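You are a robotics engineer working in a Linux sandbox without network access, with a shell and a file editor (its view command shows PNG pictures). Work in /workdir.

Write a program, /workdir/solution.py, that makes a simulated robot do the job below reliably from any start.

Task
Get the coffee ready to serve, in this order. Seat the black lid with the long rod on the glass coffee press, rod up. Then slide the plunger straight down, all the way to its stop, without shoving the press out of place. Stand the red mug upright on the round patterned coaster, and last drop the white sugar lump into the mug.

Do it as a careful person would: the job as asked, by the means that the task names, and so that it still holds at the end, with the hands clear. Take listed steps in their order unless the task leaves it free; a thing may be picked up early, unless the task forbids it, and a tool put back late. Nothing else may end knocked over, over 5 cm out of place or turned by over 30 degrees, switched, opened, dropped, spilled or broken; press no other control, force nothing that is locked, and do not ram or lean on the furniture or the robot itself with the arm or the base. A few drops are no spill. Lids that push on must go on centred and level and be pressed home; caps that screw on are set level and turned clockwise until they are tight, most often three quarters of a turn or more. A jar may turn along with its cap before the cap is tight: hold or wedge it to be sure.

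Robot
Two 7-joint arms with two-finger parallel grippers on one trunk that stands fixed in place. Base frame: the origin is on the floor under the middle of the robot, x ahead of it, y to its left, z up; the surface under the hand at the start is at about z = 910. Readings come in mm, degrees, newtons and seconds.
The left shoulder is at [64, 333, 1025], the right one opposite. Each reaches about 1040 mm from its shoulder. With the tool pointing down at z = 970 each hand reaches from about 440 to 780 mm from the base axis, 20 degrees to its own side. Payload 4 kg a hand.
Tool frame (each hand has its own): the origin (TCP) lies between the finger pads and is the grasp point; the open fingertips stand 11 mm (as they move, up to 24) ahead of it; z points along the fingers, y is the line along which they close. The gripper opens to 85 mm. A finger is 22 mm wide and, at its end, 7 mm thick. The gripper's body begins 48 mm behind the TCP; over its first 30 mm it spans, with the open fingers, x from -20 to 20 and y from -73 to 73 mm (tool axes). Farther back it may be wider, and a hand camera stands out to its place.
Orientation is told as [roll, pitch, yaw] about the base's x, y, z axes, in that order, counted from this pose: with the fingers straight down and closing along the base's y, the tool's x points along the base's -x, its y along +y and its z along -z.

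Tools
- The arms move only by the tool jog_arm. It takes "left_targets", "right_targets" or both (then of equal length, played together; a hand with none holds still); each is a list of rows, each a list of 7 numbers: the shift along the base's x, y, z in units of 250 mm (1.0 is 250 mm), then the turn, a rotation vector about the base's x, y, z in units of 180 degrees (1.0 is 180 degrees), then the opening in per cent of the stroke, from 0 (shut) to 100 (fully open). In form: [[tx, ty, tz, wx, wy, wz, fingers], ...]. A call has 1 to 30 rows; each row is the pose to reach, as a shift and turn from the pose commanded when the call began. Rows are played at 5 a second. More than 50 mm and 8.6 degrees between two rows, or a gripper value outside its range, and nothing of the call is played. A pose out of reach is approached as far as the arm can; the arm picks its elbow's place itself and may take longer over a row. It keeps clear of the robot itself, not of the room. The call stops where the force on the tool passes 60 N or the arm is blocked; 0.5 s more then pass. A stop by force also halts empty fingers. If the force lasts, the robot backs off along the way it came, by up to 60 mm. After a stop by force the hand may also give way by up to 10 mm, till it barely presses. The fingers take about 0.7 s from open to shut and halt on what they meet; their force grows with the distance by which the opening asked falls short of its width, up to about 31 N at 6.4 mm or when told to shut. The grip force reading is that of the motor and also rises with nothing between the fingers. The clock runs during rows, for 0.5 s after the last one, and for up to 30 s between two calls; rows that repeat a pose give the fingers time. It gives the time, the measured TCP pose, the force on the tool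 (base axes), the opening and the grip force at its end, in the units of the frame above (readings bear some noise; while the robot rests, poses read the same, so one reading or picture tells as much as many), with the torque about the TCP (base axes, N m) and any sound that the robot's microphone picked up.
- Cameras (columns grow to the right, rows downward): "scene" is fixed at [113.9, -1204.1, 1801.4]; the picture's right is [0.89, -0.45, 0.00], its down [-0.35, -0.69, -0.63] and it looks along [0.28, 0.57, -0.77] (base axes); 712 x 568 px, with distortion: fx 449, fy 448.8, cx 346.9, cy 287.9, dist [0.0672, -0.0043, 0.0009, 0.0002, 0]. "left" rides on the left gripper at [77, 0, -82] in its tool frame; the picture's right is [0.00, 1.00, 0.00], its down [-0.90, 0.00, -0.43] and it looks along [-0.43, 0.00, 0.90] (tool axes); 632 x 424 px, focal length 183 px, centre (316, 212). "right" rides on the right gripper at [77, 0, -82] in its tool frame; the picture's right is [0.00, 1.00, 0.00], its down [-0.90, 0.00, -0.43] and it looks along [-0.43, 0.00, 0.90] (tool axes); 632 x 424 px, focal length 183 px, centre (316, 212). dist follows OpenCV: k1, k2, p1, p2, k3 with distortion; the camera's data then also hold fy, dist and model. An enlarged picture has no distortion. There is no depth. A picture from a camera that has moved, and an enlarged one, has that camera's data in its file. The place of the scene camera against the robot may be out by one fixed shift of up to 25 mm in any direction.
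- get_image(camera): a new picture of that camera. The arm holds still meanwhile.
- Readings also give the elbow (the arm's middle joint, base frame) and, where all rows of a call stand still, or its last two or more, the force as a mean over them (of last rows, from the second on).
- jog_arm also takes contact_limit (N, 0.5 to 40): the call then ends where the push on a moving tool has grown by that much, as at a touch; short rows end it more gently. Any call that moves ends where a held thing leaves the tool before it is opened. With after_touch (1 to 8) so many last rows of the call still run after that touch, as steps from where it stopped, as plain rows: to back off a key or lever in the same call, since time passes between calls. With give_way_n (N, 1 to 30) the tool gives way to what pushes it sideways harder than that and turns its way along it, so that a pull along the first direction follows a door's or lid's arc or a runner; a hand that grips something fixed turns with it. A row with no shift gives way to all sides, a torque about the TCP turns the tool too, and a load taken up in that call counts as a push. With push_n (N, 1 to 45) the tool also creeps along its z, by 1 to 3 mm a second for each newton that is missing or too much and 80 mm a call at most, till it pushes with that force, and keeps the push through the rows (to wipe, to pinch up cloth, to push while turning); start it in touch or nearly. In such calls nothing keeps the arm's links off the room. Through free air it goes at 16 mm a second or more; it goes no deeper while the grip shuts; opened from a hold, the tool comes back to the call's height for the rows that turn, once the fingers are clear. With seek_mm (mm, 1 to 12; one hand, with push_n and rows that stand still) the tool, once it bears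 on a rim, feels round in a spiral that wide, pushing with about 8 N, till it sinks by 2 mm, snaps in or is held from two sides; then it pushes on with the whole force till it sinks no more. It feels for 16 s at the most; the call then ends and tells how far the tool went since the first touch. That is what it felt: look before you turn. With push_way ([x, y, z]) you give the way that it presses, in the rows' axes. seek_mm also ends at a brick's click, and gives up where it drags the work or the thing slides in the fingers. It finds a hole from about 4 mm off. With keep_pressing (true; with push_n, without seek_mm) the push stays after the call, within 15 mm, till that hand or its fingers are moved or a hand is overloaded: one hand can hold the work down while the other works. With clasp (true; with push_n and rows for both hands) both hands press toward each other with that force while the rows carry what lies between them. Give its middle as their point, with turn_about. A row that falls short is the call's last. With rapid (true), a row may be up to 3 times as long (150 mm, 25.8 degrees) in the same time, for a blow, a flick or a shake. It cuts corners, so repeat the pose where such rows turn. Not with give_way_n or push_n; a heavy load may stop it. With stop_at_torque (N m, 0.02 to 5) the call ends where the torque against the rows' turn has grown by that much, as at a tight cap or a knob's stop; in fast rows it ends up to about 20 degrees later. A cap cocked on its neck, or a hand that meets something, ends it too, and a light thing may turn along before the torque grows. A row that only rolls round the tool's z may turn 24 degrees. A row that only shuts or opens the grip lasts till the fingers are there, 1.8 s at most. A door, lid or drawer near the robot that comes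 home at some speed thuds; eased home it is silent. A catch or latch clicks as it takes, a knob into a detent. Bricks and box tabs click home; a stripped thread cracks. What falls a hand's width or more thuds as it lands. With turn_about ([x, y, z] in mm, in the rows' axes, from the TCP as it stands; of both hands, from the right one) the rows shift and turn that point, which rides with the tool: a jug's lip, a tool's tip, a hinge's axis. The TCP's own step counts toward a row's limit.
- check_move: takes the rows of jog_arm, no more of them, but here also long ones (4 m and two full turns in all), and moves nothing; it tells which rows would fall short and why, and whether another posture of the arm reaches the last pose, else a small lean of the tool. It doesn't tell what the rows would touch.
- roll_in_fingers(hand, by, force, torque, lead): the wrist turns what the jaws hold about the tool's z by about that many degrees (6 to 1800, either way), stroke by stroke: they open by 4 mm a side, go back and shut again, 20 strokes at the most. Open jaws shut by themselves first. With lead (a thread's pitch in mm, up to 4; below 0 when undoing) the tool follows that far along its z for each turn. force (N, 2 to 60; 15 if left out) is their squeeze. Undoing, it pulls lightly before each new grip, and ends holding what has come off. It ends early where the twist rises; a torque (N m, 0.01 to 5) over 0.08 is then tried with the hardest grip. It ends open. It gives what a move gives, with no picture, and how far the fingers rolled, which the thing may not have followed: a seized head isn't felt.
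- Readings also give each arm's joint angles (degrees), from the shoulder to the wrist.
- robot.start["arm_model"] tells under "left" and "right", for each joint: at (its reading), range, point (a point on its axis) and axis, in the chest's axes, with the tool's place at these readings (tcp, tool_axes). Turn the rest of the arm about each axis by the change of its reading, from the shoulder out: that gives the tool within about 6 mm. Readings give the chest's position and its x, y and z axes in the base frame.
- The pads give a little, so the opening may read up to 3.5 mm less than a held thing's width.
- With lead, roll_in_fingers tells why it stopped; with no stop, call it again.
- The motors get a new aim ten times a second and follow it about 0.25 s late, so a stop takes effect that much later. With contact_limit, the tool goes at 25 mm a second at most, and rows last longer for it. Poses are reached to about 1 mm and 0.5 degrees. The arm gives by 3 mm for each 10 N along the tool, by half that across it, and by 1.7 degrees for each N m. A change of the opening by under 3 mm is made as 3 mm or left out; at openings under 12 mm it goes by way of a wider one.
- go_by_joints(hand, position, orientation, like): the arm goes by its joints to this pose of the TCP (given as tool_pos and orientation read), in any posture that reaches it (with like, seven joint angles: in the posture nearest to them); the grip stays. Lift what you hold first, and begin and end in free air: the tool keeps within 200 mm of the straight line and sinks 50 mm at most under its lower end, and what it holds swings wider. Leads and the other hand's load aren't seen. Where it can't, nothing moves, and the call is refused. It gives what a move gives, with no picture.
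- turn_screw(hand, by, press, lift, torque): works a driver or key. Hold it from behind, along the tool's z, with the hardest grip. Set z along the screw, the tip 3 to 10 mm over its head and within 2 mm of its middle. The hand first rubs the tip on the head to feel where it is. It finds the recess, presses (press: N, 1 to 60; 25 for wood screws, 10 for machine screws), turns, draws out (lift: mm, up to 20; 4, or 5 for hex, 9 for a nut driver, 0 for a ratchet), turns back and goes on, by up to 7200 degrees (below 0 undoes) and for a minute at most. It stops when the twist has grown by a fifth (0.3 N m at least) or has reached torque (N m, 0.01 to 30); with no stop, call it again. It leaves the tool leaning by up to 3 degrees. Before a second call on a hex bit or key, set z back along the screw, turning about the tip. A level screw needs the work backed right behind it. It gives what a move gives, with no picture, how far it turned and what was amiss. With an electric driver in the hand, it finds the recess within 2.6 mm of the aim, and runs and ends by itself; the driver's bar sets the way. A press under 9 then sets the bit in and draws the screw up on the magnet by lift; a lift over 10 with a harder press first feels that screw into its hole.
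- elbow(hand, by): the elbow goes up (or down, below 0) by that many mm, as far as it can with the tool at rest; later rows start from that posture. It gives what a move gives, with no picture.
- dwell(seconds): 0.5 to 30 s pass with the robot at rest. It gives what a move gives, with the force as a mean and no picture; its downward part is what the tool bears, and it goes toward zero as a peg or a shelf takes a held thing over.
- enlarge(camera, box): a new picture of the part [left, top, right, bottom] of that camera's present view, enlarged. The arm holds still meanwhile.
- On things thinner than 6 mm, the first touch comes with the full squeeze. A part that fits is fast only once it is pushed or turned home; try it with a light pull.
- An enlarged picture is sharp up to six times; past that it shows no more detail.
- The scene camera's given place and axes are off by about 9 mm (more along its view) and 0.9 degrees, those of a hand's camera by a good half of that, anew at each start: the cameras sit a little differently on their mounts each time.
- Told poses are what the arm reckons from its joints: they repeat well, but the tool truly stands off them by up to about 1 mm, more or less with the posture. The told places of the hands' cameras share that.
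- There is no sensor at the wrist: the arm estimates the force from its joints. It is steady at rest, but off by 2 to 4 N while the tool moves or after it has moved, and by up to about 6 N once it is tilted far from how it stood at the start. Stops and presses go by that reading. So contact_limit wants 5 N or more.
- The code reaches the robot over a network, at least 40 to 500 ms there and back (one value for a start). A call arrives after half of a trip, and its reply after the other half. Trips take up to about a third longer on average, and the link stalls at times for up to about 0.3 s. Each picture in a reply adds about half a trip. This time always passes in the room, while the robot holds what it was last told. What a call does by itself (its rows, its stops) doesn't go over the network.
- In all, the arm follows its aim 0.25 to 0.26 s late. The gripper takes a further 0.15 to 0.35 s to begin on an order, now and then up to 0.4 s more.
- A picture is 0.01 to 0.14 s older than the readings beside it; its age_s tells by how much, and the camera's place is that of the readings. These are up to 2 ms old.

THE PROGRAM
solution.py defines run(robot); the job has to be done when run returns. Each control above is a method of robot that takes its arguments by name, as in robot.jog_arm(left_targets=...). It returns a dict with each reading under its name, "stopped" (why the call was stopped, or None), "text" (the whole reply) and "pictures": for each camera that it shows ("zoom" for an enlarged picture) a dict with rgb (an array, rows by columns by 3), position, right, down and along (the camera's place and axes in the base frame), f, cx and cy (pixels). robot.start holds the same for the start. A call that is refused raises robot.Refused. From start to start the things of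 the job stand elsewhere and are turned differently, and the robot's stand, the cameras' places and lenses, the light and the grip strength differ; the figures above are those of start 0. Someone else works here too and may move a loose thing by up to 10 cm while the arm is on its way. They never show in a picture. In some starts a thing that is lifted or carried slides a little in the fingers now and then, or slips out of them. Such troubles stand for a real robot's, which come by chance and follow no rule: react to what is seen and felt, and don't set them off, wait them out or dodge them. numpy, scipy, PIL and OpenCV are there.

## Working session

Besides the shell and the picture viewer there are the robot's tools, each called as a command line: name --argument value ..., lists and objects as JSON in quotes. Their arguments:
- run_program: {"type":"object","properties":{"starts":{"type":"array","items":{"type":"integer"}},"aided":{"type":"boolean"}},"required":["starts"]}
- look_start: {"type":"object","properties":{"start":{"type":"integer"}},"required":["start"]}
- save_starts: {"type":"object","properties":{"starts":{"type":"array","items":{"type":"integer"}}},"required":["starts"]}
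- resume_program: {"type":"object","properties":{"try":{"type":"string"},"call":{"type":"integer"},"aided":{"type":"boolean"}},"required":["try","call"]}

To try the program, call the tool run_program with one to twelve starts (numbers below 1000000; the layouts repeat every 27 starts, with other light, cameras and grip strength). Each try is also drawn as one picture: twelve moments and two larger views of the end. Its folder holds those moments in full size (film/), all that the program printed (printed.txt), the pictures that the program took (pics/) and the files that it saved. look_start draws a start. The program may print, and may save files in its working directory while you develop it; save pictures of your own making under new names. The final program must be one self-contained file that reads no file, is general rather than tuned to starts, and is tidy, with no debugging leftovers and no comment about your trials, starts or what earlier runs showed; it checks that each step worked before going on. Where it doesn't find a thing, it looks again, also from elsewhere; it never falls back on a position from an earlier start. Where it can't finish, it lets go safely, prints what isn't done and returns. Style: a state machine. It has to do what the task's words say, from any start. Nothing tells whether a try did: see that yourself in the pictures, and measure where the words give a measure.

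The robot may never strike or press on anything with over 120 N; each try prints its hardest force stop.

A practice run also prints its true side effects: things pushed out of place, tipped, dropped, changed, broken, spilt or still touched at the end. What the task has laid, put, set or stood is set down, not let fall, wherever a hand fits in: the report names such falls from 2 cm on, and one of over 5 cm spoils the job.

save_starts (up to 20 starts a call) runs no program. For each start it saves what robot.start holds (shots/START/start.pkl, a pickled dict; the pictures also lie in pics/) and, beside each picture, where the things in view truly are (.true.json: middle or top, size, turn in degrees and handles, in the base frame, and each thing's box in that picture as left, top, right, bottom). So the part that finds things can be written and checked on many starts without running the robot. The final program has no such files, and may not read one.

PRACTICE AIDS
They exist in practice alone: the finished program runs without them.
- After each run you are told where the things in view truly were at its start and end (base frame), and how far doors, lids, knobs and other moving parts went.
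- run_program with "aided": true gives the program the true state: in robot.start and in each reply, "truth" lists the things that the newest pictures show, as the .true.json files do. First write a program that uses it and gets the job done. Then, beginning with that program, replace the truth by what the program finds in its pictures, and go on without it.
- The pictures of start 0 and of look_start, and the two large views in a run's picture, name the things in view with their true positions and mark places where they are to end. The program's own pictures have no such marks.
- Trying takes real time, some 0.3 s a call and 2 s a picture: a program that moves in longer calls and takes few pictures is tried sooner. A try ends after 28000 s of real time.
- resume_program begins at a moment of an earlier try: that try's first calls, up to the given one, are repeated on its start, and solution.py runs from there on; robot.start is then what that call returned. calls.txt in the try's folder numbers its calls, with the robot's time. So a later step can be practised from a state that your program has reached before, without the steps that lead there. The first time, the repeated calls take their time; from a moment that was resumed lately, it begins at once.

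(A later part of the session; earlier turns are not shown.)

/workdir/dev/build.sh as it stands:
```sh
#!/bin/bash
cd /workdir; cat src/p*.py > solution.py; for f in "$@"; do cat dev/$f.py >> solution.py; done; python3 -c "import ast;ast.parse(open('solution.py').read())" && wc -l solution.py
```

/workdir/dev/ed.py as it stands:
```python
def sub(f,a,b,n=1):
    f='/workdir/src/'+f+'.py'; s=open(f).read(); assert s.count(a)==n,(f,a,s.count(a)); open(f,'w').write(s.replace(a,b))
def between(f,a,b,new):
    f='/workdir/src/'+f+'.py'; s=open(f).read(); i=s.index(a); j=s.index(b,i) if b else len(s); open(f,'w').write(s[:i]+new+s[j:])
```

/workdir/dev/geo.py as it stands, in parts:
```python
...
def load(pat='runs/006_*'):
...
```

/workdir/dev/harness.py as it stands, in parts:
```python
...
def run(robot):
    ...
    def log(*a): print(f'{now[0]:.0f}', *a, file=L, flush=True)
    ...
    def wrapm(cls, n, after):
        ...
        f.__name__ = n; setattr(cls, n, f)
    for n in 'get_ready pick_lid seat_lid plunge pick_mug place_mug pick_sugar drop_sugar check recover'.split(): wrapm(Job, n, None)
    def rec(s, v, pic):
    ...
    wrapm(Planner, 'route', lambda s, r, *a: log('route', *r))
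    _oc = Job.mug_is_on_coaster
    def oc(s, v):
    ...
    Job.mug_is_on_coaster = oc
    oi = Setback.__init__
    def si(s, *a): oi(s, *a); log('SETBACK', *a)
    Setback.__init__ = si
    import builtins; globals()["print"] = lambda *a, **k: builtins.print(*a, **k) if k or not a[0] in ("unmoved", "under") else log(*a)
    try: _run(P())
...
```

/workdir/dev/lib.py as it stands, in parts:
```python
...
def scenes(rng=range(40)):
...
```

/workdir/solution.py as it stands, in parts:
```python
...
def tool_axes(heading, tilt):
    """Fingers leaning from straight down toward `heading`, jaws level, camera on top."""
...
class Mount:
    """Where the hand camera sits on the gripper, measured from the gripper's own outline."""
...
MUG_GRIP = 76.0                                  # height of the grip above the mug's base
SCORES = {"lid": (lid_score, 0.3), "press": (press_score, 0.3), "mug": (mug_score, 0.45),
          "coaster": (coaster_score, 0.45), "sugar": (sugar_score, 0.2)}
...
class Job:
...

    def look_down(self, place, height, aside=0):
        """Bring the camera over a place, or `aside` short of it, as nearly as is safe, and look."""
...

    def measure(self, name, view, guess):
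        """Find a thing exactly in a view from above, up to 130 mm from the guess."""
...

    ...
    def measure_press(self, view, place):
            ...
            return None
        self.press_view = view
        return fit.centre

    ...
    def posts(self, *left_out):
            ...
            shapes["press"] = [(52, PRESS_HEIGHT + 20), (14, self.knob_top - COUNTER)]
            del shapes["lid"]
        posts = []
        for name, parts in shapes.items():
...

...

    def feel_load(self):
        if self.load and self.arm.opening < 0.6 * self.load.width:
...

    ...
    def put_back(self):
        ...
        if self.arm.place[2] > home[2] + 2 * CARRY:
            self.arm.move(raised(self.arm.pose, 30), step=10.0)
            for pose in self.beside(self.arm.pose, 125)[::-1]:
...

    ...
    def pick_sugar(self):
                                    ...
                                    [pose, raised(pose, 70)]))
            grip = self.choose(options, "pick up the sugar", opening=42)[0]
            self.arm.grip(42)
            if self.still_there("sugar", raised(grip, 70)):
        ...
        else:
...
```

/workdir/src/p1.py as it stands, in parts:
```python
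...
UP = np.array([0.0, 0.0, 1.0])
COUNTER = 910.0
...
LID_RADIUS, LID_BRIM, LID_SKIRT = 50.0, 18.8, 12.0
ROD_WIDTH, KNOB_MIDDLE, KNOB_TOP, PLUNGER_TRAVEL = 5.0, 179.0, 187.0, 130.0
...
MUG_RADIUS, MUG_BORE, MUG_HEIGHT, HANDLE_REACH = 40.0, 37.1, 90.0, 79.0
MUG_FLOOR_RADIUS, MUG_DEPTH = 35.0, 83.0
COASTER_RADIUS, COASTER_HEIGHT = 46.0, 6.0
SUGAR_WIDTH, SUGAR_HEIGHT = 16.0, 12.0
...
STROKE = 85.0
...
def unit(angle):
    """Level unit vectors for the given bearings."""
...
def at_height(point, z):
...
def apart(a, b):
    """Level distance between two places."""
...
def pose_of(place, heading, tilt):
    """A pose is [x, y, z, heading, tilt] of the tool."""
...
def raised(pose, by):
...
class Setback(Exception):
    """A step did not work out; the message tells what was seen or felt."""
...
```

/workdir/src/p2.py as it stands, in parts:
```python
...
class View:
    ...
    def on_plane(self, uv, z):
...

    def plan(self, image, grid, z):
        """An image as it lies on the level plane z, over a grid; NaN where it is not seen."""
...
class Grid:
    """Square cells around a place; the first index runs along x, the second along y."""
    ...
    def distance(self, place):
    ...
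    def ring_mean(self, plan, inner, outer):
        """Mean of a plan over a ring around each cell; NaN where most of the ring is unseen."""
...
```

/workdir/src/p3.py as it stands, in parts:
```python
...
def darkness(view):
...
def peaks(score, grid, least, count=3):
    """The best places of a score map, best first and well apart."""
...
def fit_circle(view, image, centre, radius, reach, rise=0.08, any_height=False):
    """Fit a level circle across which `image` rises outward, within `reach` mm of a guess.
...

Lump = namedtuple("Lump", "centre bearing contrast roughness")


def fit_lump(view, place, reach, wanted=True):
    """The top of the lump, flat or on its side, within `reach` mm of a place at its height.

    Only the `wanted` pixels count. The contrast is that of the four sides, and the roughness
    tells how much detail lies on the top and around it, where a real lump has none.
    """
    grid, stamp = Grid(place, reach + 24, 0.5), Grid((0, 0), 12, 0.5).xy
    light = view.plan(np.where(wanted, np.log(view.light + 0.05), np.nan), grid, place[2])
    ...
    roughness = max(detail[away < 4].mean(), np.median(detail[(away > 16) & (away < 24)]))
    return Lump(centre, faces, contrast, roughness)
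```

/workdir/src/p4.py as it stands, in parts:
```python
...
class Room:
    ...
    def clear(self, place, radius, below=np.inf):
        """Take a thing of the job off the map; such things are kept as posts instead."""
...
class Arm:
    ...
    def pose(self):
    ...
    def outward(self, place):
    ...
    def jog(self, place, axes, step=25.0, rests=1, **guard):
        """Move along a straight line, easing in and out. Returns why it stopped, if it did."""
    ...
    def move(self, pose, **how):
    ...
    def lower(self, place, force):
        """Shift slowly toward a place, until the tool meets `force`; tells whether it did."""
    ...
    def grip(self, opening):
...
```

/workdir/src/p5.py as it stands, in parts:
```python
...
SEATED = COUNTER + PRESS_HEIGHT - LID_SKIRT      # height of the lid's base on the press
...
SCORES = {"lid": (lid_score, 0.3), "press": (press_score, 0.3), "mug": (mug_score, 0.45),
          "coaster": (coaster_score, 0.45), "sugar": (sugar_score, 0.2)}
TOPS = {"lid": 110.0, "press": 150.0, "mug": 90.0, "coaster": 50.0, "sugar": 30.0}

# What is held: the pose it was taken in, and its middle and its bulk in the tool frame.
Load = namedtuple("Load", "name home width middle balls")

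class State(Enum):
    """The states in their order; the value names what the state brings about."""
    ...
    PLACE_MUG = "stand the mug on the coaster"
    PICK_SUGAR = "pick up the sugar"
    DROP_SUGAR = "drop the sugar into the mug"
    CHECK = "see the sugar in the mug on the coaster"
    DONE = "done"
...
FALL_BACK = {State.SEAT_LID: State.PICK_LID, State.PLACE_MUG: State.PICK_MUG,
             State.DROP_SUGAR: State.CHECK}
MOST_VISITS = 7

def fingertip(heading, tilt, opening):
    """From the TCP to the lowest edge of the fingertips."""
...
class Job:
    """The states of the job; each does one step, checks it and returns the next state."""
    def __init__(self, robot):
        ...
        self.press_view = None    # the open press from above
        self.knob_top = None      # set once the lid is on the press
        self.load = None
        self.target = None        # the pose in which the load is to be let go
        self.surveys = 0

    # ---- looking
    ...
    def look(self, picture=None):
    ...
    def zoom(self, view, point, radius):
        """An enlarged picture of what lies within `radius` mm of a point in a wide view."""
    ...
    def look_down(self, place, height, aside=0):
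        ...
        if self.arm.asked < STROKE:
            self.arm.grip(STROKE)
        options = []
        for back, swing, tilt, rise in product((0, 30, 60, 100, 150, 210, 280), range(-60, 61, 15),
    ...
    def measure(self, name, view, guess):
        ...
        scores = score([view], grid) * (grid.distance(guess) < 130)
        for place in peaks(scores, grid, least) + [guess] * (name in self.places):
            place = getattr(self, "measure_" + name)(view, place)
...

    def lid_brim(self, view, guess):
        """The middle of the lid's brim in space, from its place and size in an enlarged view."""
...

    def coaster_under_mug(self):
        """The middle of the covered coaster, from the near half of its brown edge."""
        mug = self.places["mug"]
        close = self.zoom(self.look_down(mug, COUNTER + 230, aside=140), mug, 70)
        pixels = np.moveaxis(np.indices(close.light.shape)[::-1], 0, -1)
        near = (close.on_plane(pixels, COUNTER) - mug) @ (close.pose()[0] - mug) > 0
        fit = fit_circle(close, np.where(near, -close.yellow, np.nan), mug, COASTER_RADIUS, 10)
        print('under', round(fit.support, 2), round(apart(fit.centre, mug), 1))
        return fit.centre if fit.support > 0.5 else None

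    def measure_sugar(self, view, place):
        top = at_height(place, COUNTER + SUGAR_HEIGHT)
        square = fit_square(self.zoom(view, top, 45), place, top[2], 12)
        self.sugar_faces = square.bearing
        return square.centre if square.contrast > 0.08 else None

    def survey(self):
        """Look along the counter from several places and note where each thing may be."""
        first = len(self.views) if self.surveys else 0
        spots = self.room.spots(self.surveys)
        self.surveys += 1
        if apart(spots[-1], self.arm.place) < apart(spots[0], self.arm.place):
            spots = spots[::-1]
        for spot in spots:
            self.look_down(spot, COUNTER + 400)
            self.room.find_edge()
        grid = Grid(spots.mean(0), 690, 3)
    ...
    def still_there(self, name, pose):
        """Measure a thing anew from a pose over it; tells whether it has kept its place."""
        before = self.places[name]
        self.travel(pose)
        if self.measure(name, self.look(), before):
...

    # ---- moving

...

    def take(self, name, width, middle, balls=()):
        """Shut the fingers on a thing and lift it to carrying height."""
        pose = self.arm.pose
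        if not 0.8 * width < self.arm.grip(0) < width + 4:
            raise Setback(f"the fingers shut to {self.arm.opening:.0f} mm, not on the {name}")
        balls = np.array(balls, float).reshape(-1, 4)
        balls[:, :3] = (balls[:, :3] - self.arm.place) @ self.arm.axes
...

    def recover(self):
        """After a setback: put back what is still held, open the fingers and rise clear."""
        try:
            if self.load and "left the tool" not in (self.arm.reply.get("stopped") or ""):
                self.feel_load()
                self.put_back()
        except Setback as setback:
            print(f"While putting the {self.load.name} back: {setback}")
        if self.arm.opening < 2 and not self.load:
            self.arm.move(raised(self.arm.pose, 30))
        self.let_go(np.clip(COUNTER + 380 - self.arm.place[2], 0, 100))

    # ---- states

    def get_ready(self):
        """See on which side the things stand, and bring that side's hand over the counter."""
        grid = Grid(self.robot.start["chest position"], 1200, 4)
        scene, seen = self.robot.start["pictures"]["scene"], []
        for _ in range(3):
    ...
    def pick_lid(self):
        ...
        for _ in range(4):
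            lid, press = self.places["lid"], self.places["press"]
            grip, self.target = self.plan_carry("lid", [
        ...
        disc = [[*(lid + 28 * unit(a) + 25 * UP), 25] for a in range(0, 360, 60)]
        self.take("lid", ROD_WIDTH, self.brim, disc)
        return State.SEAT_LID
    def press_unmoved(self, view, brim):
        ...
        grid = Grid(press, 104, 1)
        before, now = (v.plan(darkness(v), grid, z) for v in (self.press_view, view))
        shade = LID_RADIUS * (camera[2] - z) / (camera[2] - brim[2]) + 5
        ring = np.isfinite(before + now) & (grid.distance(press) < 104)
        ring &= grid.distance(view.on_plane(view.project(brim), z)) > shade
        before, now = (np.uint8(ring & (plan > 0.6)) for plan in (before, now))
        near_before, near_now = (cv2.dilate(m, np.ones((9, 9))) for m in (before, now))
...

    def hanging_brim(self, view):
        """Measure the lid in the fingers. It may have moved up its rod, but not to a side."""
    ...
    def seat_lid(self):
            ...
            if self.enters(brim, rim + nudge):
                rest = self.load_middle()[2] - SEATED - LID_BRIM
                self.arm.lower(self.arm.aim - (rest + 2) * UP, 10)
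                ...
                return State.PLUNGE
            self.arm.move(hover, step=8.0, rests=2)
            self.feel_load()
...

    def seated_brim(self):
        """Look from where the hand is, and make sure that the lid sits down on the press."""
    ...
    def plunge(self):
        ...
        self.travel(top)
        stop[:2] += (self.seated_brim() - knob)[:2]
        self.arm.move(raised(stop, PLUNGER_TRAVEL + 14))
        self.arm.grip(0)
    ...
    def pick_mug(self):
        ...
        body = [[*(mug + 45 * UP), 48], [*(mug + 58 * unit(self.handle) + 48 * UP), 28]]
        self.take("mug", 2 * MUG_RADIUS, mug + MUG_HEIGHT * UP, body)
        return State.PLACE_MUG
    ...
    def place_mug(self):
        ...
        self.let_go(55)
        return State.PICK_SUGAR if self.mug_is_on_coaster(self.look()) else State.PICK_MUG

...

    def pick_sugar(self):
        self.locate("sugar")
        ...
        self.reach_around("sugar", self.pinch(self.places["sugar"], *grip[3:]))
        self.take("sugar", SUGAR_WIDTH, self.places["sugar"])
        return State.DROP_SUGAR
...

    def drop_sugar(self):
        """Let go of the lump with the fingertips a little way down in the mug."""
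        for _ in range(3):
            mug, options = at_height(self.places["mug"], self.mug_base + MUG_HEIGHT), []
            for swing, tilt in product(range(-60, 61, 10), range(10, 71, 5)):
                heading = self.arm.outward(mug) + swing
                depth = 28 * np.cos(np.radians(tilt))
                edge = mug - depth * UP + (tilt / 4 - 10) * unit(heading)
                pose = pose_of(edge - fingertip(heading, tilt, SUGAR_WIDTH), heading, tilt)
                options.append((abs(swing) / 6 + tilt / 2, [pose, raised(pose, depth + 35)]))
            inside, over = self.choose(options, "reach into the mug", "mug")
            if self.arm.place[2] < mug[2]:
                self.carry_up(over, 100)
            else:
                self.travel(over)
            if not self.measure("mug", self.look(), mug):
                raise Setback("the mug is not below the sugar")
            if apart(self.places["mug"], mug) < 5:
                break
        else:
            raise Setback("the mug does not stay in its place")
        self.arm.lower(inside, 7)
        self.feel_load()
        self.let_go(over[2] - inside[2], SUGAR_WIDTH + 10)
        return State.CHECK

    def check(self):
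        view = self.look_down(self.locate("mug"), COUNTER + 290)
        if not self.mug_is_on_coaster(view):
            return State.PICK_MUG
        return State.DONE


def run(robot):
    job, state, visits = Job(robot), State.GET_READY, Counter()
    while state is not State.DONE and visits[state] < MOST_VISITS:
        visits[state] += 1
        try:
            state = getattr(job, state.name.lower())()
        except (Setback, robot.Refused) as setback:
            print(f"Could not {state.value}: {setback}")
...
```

View /workdir/view/a.png

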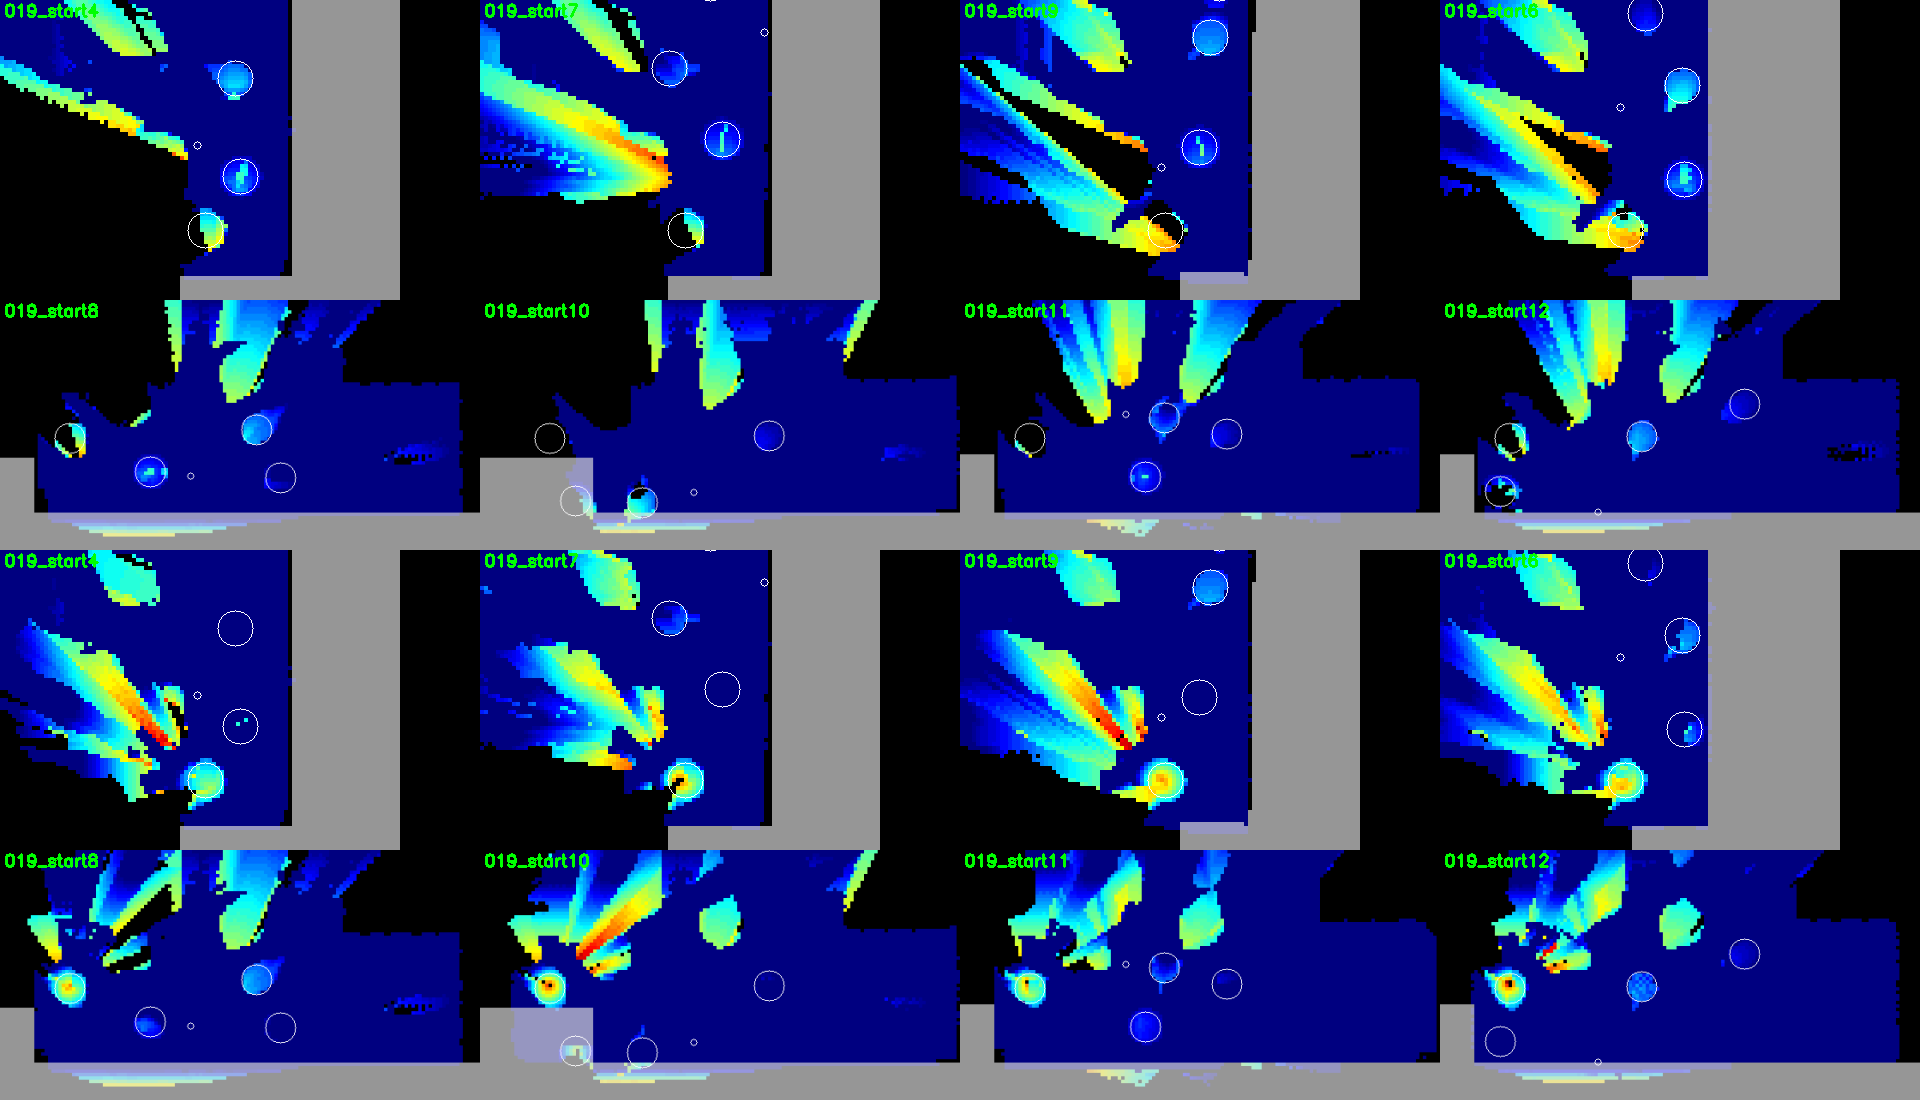

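```bash
cd /workdir && cat > /tmp/e.py <<'E'
exec(open('dev/ed.py').read())
# lump fit returns None unless it is clear
between('p3','def fit_lump','    grid, stamp','''def fit_lump(view, place, reach, wanted=True):
    """The top of the lump, flat or on its side, within `reach` mm of a place at its height.

    Only the `wanted` pixels count. It must have four sharp sides and no detail on or around it.
    """
''')
sub('p3','Lump = namedtuple("Lump", "centre bearing contrast roughness")','Lump = namedtuple("Lump", "centre bearing")')
sub('p3','    return Lump(centre, faces, contrast, roughness)','''    print("lump", round(contrast, 2), round(contrast / roughness))
    return Lump(centre, faces) if contrast > max(0.1, 15 * roughness) else None''')
sub('p2','''    def plan(self, image''','''    def disc(self, middle, radius):
        """Mask of the pixels that look through a level disc."""
        pixels = np.moveaxis(np.indices(self.light.shape)[::-1], 0, -1)
        return np.linalg.norm(self.on_plane(pixels, middle[2]) - middle, axis=-1) < radius

    def plan(self, image''')
sub('p5','"sugar": (sugar_score, 0.2)}','"sugar": (sugar_score, 0.15)}')
sub('p5','''    PICK_SUGAR = "pick up the sugar"
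''','''    CHECK_MUG = "see the mug standing on the coaster"
    PICK_SUGAR = "pick up the sugar"
''')
sub('p5','CHECK = "see the sugar in the mug on the coaster"','CHECK_SUGAR = "see the sugar in the mug"')
sub('p5','State.DROP_SUGAR: State.CHECK}\nMOST_VISITS = 7','State.DROP_SUGAR: State.CHECK_MUG}\nMOST_VISITS = 10')
sub('p5','''        self.load = None
        self.target''','''        self.sugar_taken = False
        self.load = None
        self.target''')
between('p5','        for place in peaks(scores, grid, least) + [guess]','    def lid_brim','''        found = peaks(scores, grid, least)
        for place in [guess, *found] if name in self.places else [*found, guess]:
            place = getattr(self, "measure_" + name)(view, place)
            if place is not None:
                self.places[name] = at_height(place, COUNTER)
                self.leads.pop(name, None)
                self.room.clear(place, *FOOTPRINTS[name])
                return True
        return False

''')
sub('p5','''
# What is held''','''# Radius that a thing covers on the map, and the height up to which it may show there.
FOOTPRINTS = {"lid": (66, np.inf), "press": (58, np.inf), "mug": (58, np.inf),
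              "coaster": (58, COUNTER + 150), "sugar": (25, COUNTER + 80)}

# What is held''')
between('p5','    def coaster_under_mug','    def survey','''    def coaster_under_mug(self):
        """The middle of the covered coaster, from the near half of its brown edge."""
        mug = self.places["mug"]
        close = self.zoom(self.look_down(mug, COUNTER + 230, aside=140), mug, 70)
        camera = at_height(close.pose()[0], COUNTER)
        near = close.disc(camera, apart(camera, mug))
        fit = fit_circle(close, np.where(near, -close.yellow, np.nan), mug, COASTER_RADIUS, 10)
        print("under", round(fit.support, 2), round(apart(fit.centre, mug), 1))
        return fit.centre if fit.support > 0.5 else None

    def measure_sugar(self, view, place):
        top = at_height(place, COUNTER + SUGAR_HEIGHT)
        lump = fit_lump(self.zoom(view, top, 45), top, 12)
        if lump is None:
            return None
        self.sugar_faces = lump.bearing
        return lump.centre

    def sugar_in_mug(self, view):
        rim = at_height(self.places["mug"], self.mug_base + MUG_HEIGHT)
        floor = rim - MUG_DEPTH * UP
        close = self.zoom(view, floor, 45)
        inside = close.disc(rim, MUG_BORE - 1.5) & close.disc(floor, MUG_FLOOR_RADIUS - 1.5)
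        return fit_lump(close, floor + (SUGAR_HEIGHT + 2) * UP, 28, inside) is not None

''')
between('p5','        before = self.places[name]\n        self.travel(pose)','    # ---- moving','''        before, opening = self.places[name], self.arm.asked
        self.travel(pose)
        if not self.measure(name, self.look(), before) and apart(self.locate(name), before) < 8:
            self.arm.grip(opening)
            self.travel(pose)
        return apart(self.places[name], before) < 8

''')
sub('p5','''    def take(self, name, width, middle, balls=()):''','''    def take(self, name, middle, balls=()):''')
sub('p5','''        pose = self.arm.pose
        if not 0.8 * width < self.arm.grip(0) < width + 4:
            raise Setback(f"the fingers shut to {self.arm.opening:.0f} mm, not on the {name}")
''','''        pose, width = self.arm.pose, self.arm.grip(0)
        if not GRIP_WIDTHS[name][0] < width < GRIP_WIDTHS[name][1]:
            raise Setback(f"the fingers shut to {width:.0f} mm, not on the {name}")
''')
sub('p5','''
# What is held''','''# Openings between which the shut fingers hold a thing properly.
GRIP_WIDTHS = {"lid": (ROD_WIDTH - 1.5, ROD_WIDTH + 4),
               "mug": (2 * MUG_RADIUS - 6, 2 * MUG_RADIUS + 4),
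               "sugar": (SUGAR_HEIGHT - 3, SUGAR_WIDTH + 4)}

# What is held''')
sub('p5','self.take("lid", ROD_WIDTH, self.brim, disc)','self.take("lid", self.brim, disc)')
sub('p5','self.take("mug", 2 * MUG_RADIUS, mug','self.take("mug", mug')
sub('p5','self.take("sugar", SUGAR_WIDTH, self.places["sugar"])','self.take("sugar", self.places["sugar"])\n        self.sugar_taken = True')
between('p5','    def recover(self):','    # ---- states','''    def recover(self):
        """After a setback: put back what is still held, open the fingers and rise clear."""
        try:
            if self.load and "left the tool" not in (self.arm.reply.get("stopped") or ""):
                self.feel_load()
                self.put_back()
        except (Setback, self.robot.Refused) as setback:
            print(f"While putting the {self.load.name} back: {setback}")
        if self.load:
            self.places[self.load.name] = at_height(self.load_middle(), COUNTER)
        elif self.arm.opening < 2:
            self.arm.jog(self.arm.aim + 30 * UP, self.arm.axes)
        self.arm.grip(min(self.arm.opening + 25, STROKE))
        self.load = None
        rise = np.clip(COUNTER + 380 - self.arm.place[2], 0, 100)
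        self.arm.jog(self.arm.aim + rise * UP, self.arm.axes, step=15.0)

''')
sub('p5','''        self.knob_top = None
        for name in ("lid", "press"):
            self.locate(name)
        for _ in range(4):
            lid, press''','''        if {"lid", "press"} <= set(self.places):
            if apart(self.places["lid"], self.places["press"]) < LID_RADIUS:
                return self.note_lid_on_press()
        self.knob_top = None
        for name in ("lid", "press"):
            self.locate(name)
        for _ in range(4):
            self.arm.grip(STROKE)
            lid, press''')
sub('p5','''            self.arm.grip(STROKE)
            lid, press''','''            lid, press''')
sub('p5','''        before, now = (v.plan(darkness(v), grid, z) for v in (self.press_view, view))
''','''        before, now = (v.plan(v.light, grid, z) for v in (self.press_view, view))
''')
between('p5','        before, now = (np.uint8(ring & (plan > 0.6))','    def hanging_brim','''        before, now = (np.uint8(ring & (plan < 0.35 * np.percentile(plan[ring], 80)))
                       for plan in (before, now))
        near_before, near_now = (cv2.dilate(m, np.ones((9, 9))) for m in (before, now))
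        changed = (before > near_now).sum() + (now > near_before).sum()
        print("unmoved", changed, before.sum(), now.sum())
        return changed < 250

''')
between('p5','                rest = self.load_middle()[2]','            self.arm.move(hover, step','''                return self.press_home()
''')
between('p5','    def seated_brim','        self.arm.grip(0)\n','''    def press_home(self):
        """Push on until the rod slides through the lid, which shows that the press bears it."""
        rest = self.load_middle()[2] - SEATED - LID_BRIM
        self.arm.lower(self.arm.aim - (rest + 7) * UP, 14)
        if abs(self.hanging_brim(self.look())[2] - SEATED - LID_BRIM) > 4:
            raise Setback("the lid does not come to rest on the press")
        self.let_go(SEATED + KNOB_TOP + 35 - self.arm.place[2])
        return self.note_lid_on_press()

    def note_lid_on_press(self):
        self.knob_top = SEATED + KNOB_TOP
        del self.places["lid"]
        return State.PLUNGE

    def lid_is_seated(self):
        """Look from where the hand is, and if need be from above, for the lid on the press."""
        seat = at_height(self.places["press"], SEATED + LID_BRIM)
        for aside in (None, 0, 100):
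            view = self.look() if aside is None else self.look_down(seat, seat[2] + 330, aside)
            grid = Grid(seat, 180, 2)
            cover = grid.ring_mean(view.plan(darkness(view), grid, seat[2]), 0, 48)
            for guess in [seat] + peaks(cover * (grid.distance(seat) < 110), grid, 0.9):
                brim = self.lid_brim(view, at_height(guess, seat[2]))
                if brim is not None and abs(brim[2] - seat[2]) < 4:
                    self.places["press"] = at_height(brim, COUNTER)
                    self.room.clear(brim, *FOOTPRINTS["press"])
                    return True
        return False

    def plunge(self):
        """Push the knob straight down with the shut fingertips until it stops."""
        if self.arm.asked < STROKE:
            self.arm.grip(STROKE)
        options, knob = [], at_height(self.places["press"], SEATED + KNOB_TOP - PLUNGER_TRAVEL)
        for swing, tilt in product(range(-80, 81, 5), range(25, 61, 5)):
            heading = self.arm.outward(knob) + swing
            stop = pose_of(knob - fingertip(heading, tilt, 0), heading, tilt)
            options.append((abs(swing) / 6 + abs(tilt - 35),
                            [stop, raised(stop, PLUNGER_TRAVEL + 14)]))
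        stop, top = self.choose(options, "push the plunger", "press")
        self.travel(top)
        if not self.lid_is_seated():
            return State.PICK_LID
        if apart(self.places["press"], knob) > 8:
            return State.PLUNGE
        stop[:2] += (self.places["press"] - knob)[:2]
        self.travel(raised(stop, PLUNGER_TRAVEL + 14))
''')
sub('p5','''        self.seated_brim()
        return State.PICK_MUG''','''        return State.PICK_MUG if self.lid_is_seated() else State.PICK_LID''')
between('p5','        return State.PICK_SUGAR if self.mug_is_on','    def pick_sugar','''        return State.CHECK_MUG

    def check_mug(self):
        self.locate("mug")
        coaster = self.coaster_under_mug() if self.mug_base > COUNTER + COASTER_HEIGHT / 2 else None
        if coaster is None or apart(coaster, self.places["mug"]) > 10:
            print("The mug does not stand on the middle of the coaster.")
            return State.PICK_MUG
        return State.CHECK_SUGAR if self.sugar_taken else State.PICK_SUGAR

''')
s=open('src/p5.py').read(); a=s.index('    def drop_sugar')
s=s[:a]+'''    def drop_sugar(self):
        """Let go of the lump with the fingertips a little way down in the mug."""
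        rim, options = at_height(self.places["mug"], self.mug_base + MUG_HEIGHT), []
        for swing, tilt in product(range(-60, 61, 10), range(10, 71, 5)):
            heading = self.arm.outward(rim) + swing
            tip, depth = fingertip(heading, tilt, SUGAR_WIDTH), 28 * np.cos(np.radians(tilt))
            edges = [rim + ahead * unit(heading) + height * UP for ahead, height in
                     ((-tilt / 2, 25), (tilt / 4 - 10, 25), (tilt / 4 - 10, -depth))]
            options.append((abs(swing) / 6 + tilt / 2,
                            [pose_of(edge - tip, heading, tilt) for edge in edges]))
        short, over, inside = self.choose(options, "reach into the mug", "mug")
        self.carry_up(short, 100)
        self.confirm_rim(rim)
        self.arm.move(over, step=12.0)
        self.arm.lower(inside, 7)
        self.feel_load()
        self.confirm_rim(rim)
        self.let_go(over[2] - inside[2] + 20, self.load.width + 10)
        return State.CHECK_MUG

    def confirm_rim(self, rim):
        """The shut fingers hide much of the mug, but the far part of its rim shows."""
        view = self.look()
        fit = fit_circle(view, view.red, rim, MUG_BORE, 8)
        print("rim", round(fit.support, 2), round(apart(fit.centre, rim), 1))
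        if fit.support < 0.45 or apart(fit.centre, rim) > 6:
            raise Setback("the mug is not below the sugar")

    def check_sugar(self):
        mug = self.places["mug"]
        if not any(self.sugar_in_mug(self.look_down(mug, COUNTER + height, farthest=farthest))
                   for height, farthest in ((290, 100), (220, 30))):
            print("The sugar is not seen in the mug.")
            return State.PICK_SUGAR
        self.look_down(mug, COUNTER + 380, aside=200)
        return State.DONE


def run(robot):
    job, state, visits = Job(robot), State.GET_READY, Counter()
    while state is not State.DONE and visits[state] < MOST_VISITS:
        visits[state] += 1
        try:
            state = getattr(job, state.name.lower())()
        except (Setback, robot.Refused) as setback:
            print(f"Could not {state.value}: {setback}")
            if job.arm:
                job.recover()
            state = FALL_BACK.get(state, state)
            if isinstance(setback, Missing):
                break
    steps = list(State)
    left = [step.value for step in steps[steps.index(state):-1]]
    print("Not done: " + "; ".join(left) if left else "The coffee is ready.")
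'''
open('src/p5.py','w').write(s)
E
python /tmp/e.py; sed -n '/def take/,/def load_middle/p' src/p5.py; python - <<'E'
exec(open('/workdir/dev/lib.py').read())
for s,v,T in scenes(range(27)):
    sh=np.array([64,333*np.sign(T['press'][1])])
    print(s,{k:int(apart(T[k],sh)) for k in('lid','mug','coaster','sugar') if k in T},end='; ')
E
```

```text
    def take(self, name, middle, balls=()):
        """Shut the fingers on a thing and lift it to carrying height."""
        pose, width = self.arm.pose, self.arm.grip(0)
        if not GRIP_WIDTHS[name][0] < width < GRIP_WIDTHS[name][1]:
            raise Setback(f"the fingers shut to {width:.0f} mm, not on the {name}")
        balls = np.array(balls, float).reshape(-1, 4)
        balls[:, :3] = (balls[:, :3] - self.arm.place) @ self.arm.axes
        self.load = Load(name, pose, width, (middle - self.arm.place) @ self.arm.axes, balls)
        self.arm.move(raised(pose, CARRY), step=12.0, rests=2)
        self.feel_load()

    def load_middle(self):
0 {'lid': 428, 'mug': 680, 'coaster': 711, 'sugar': 476}; 1 {'lid': 394, 'mug': 846, 'coaster': 809, 'sugar': 611}; 2 {'lid': 310, 'mug': 629, 'coaster': 735, 'sugar': 514}; 3 {'lid': 554, 'mug': 701, 'coaster': 893, 'sugar': 632}; 4 {'lid': 416, 'mug': 660, 'coaster': 955, 'sugar': 512}; 5 {'lid': 453, 'mug': 595, 'coaster': 752, 'sugar': 449}; 6 {'lid': 408, 'mug': 642, 'coaster': 831, 'sugar': 617}; 7 {'lid': 508, 'mug': 705, 'coaster': 898, 'sugar': 776}; 8 {'lid': 402, 'mug': 693, 'coaster': 663, 'sugar': 462}; 9 {'lid': 488, 'mug': 760, 'coaster': 896, 'sugar': 458}; 10 {'lid': 270, 'mug': 348, 'coaster': 754, 'sugar': 478}; 11 {'lid': 450, 'mug': 621, 'coaster': 706, 'sugar': 572}; 12 {'lid': 303, 'mug': 571, 'coaster': 848, 'sugar': 321}; 13 {'lid': 461, 'mug': 596, 'coaster':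 742, 'sugar': 340}; 14 {'lid': 517, 'mug': 747, 'coaster': 779, 'sugar': 654}; 15 {'lid': 380, 'mug': 690, 'coaster': 750, 'sugar': 470}; 16 {'lid': 446, 'mug': 642, 'coaster': 564, 'sugar': 479}; 17 {'lid': 436, 'mug': 784, 'coaster': 847, 'sugar': 603}; 18 {'lid': 524, 'mug': 701, 'coaster': 954, 'sugar': 813}; 19 {'lid': 476, 'mug': 736, 'coaster': 711, 'sugar': 848}; 20 {'lid': 273, 'mug': 678, 'coaster': 853, 'sugar': 514}; 21 {'lid': 452, 'mug': 574, 'coaster': 721, 'sugar': 485}; 22 {'lid': 433, 'mug': 563, 'coaster': 705, 'sugar': 280}; 23 {'lid': 432, 'mug': 573, 'coaster': 740, 'sugar': 625}; 24 {'lid': 695, 'mug': 470, 'coaster': 963, 'sugar': 771}; 25 {'lid': 279, 'mug': 618, 'coaster': 716, 'sugar': 556}; 26 {'lid': 515, 'mug': 692, 'coaster': 868, 'sugar': 655}; 
```

```bash
cd /workdir && cat > /tmp/e.py <<'E'
exec(open('dev/ed.py').read())
between('p5','    def look_down','    def measure(self','''    def look_down(self, place, height, aside=0, keenness=0.5):
        """Bring the camera over a place, or `aside` short of it, as nearly as is safe, and look."""
        self.open_hand()
        options = []
        for back, swing, tilt, rise in product((0, 20, 40, 60, 100, 150, 210, 280),
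                                               range(-60, 61, 15), range(15, 66, 10), (0, 60, 120)):
            heading = self.arm.outward(place) + swing
            slant = np.degrees(np.arctan2(back, height + rise - COUNTER))
            if back >= aside and -22 < slant - (tilt - 25) < 25:
                camera = at_height(place, height + rise) - back * unit(heading)
                pose = pose_of(camera - tool_axes(heading, tilt) @ Mount.ORIGIN, heading, tilt)
                cost = keenness * back + rise / 4 + abs(swing) / 5 + abs(tilt - 30) / 4
                options.append((cost, [pose]))
        self.travel(self.choose(options, "look from")[0])
        return self.look()

''')
sub('p5','''    def feel_load(self):''','''    def open_hand(self):
        if self.arm.asked < STROKE:
            self.arm.grip(STROKE)

    def feel_load(self):''')
sub('p5','''        if self.arm.asked < STROKE:
            self.arm.grip(STROKE)
        options, knob''','''        options, knob''')
sub('p5','''        if not any(self.sugar_in_mug(self.look_down(mug, COUNTER + height, farthest=farthest))
                   for height, farthest in ((290, 100), (220, 30))):''','''        views = (self.look_down(mug, COUNTER + height, keenness=3) for height in (260, 330, 220))
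        if not any(map(self.sugar_in_mug, views)):''')
sub('p5','def recover(self):','def recover(self, opening):')
sub('p5','self.arm.grip(min(self.arm.opening + 25, STROKE))','self.arm.grip(opening)')
sub('p5','job.recover()','job.recover(SUGAR_OPENING if "SUGAR" in state.name else STROKE)')
sub('p5','opening=42)[0]\n            self.arm.grip(42)','opening=SUGAR_OPENING)[0]\n            self.arm.grip(SUGAR_OPENING)')
sub('p5','SCORES = {','SUGAR_OPENING = 42.0                             # the fingers go around the lump this far open\nSCORES = {')
sub('p5','self.arm.move(raised(self.arm.pose, 30), step=10.0)','self.arm.move(raised(self.arm.pose, 55), step=10.0)')
sub('p5','''        self.knob_top = None
        for name in ("lid", "press"):''','''        for name in ("lid", "press"):''')
sub('p5','        self.press_view = view\n','        self.press_view, self.knob_top = view, None\n')
sub('p5','''            del shapes["lid"]
''','''            shapes["lid"] *= "lid" in self.places
''')
sub('p5','''            shapes["lid"] *= "lid" in self.places
''','''            if "lid" not in self.places:
                del shapes["lid"]
''')
s=open('dev/harness.py').read()
s=s.replace('pick_sugar drop_sugar check recover','check_mug pick_sugar drop_sugar check_sugar recover')
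a=s.index('    _oc = Job'); b=s.index('    oi = Setback')
s=s[:a]+'''    wrapm(Job, 'sugar_in_mug', lambda s, r, v: (REC[-1].update(tag='inmug'), log('inmug', r, 'off', round(apart(v.pose()[0], s.places['mug'])), T.get('sugar'))))
'''+s[b:]
s=s.replace('("unmoved", "under")','("unmoved", "under", "lump", "rim")')
open('dev/harness.py','w').write(s)
E
python /tmp/e.py; dev/build.sh harness; python -m pyflakes solution.py 2>&1 | head; cat dev/sum.sh
```

```text
1513 solution.py
python3.13: No module named pyflakes
#!/bin/bash
for d in /workdir/runs/$1*; do echo "## $(basename $d): $(grep -h -E "TRUTH moved (press|mug|coaster|sugar|lid)|unmoved|under|SETBACK|== recover|heard|Error" $d/log.txt | grep -v '== recover' | sed -E 's/ +/ /g; s/ jog .*(heard.*)/ \1/; s/TRUTH moved/MOVED/' | cut -c1-90 | uniq -f1 | head -${2:-14} | tr '\n' '|')"; done
```

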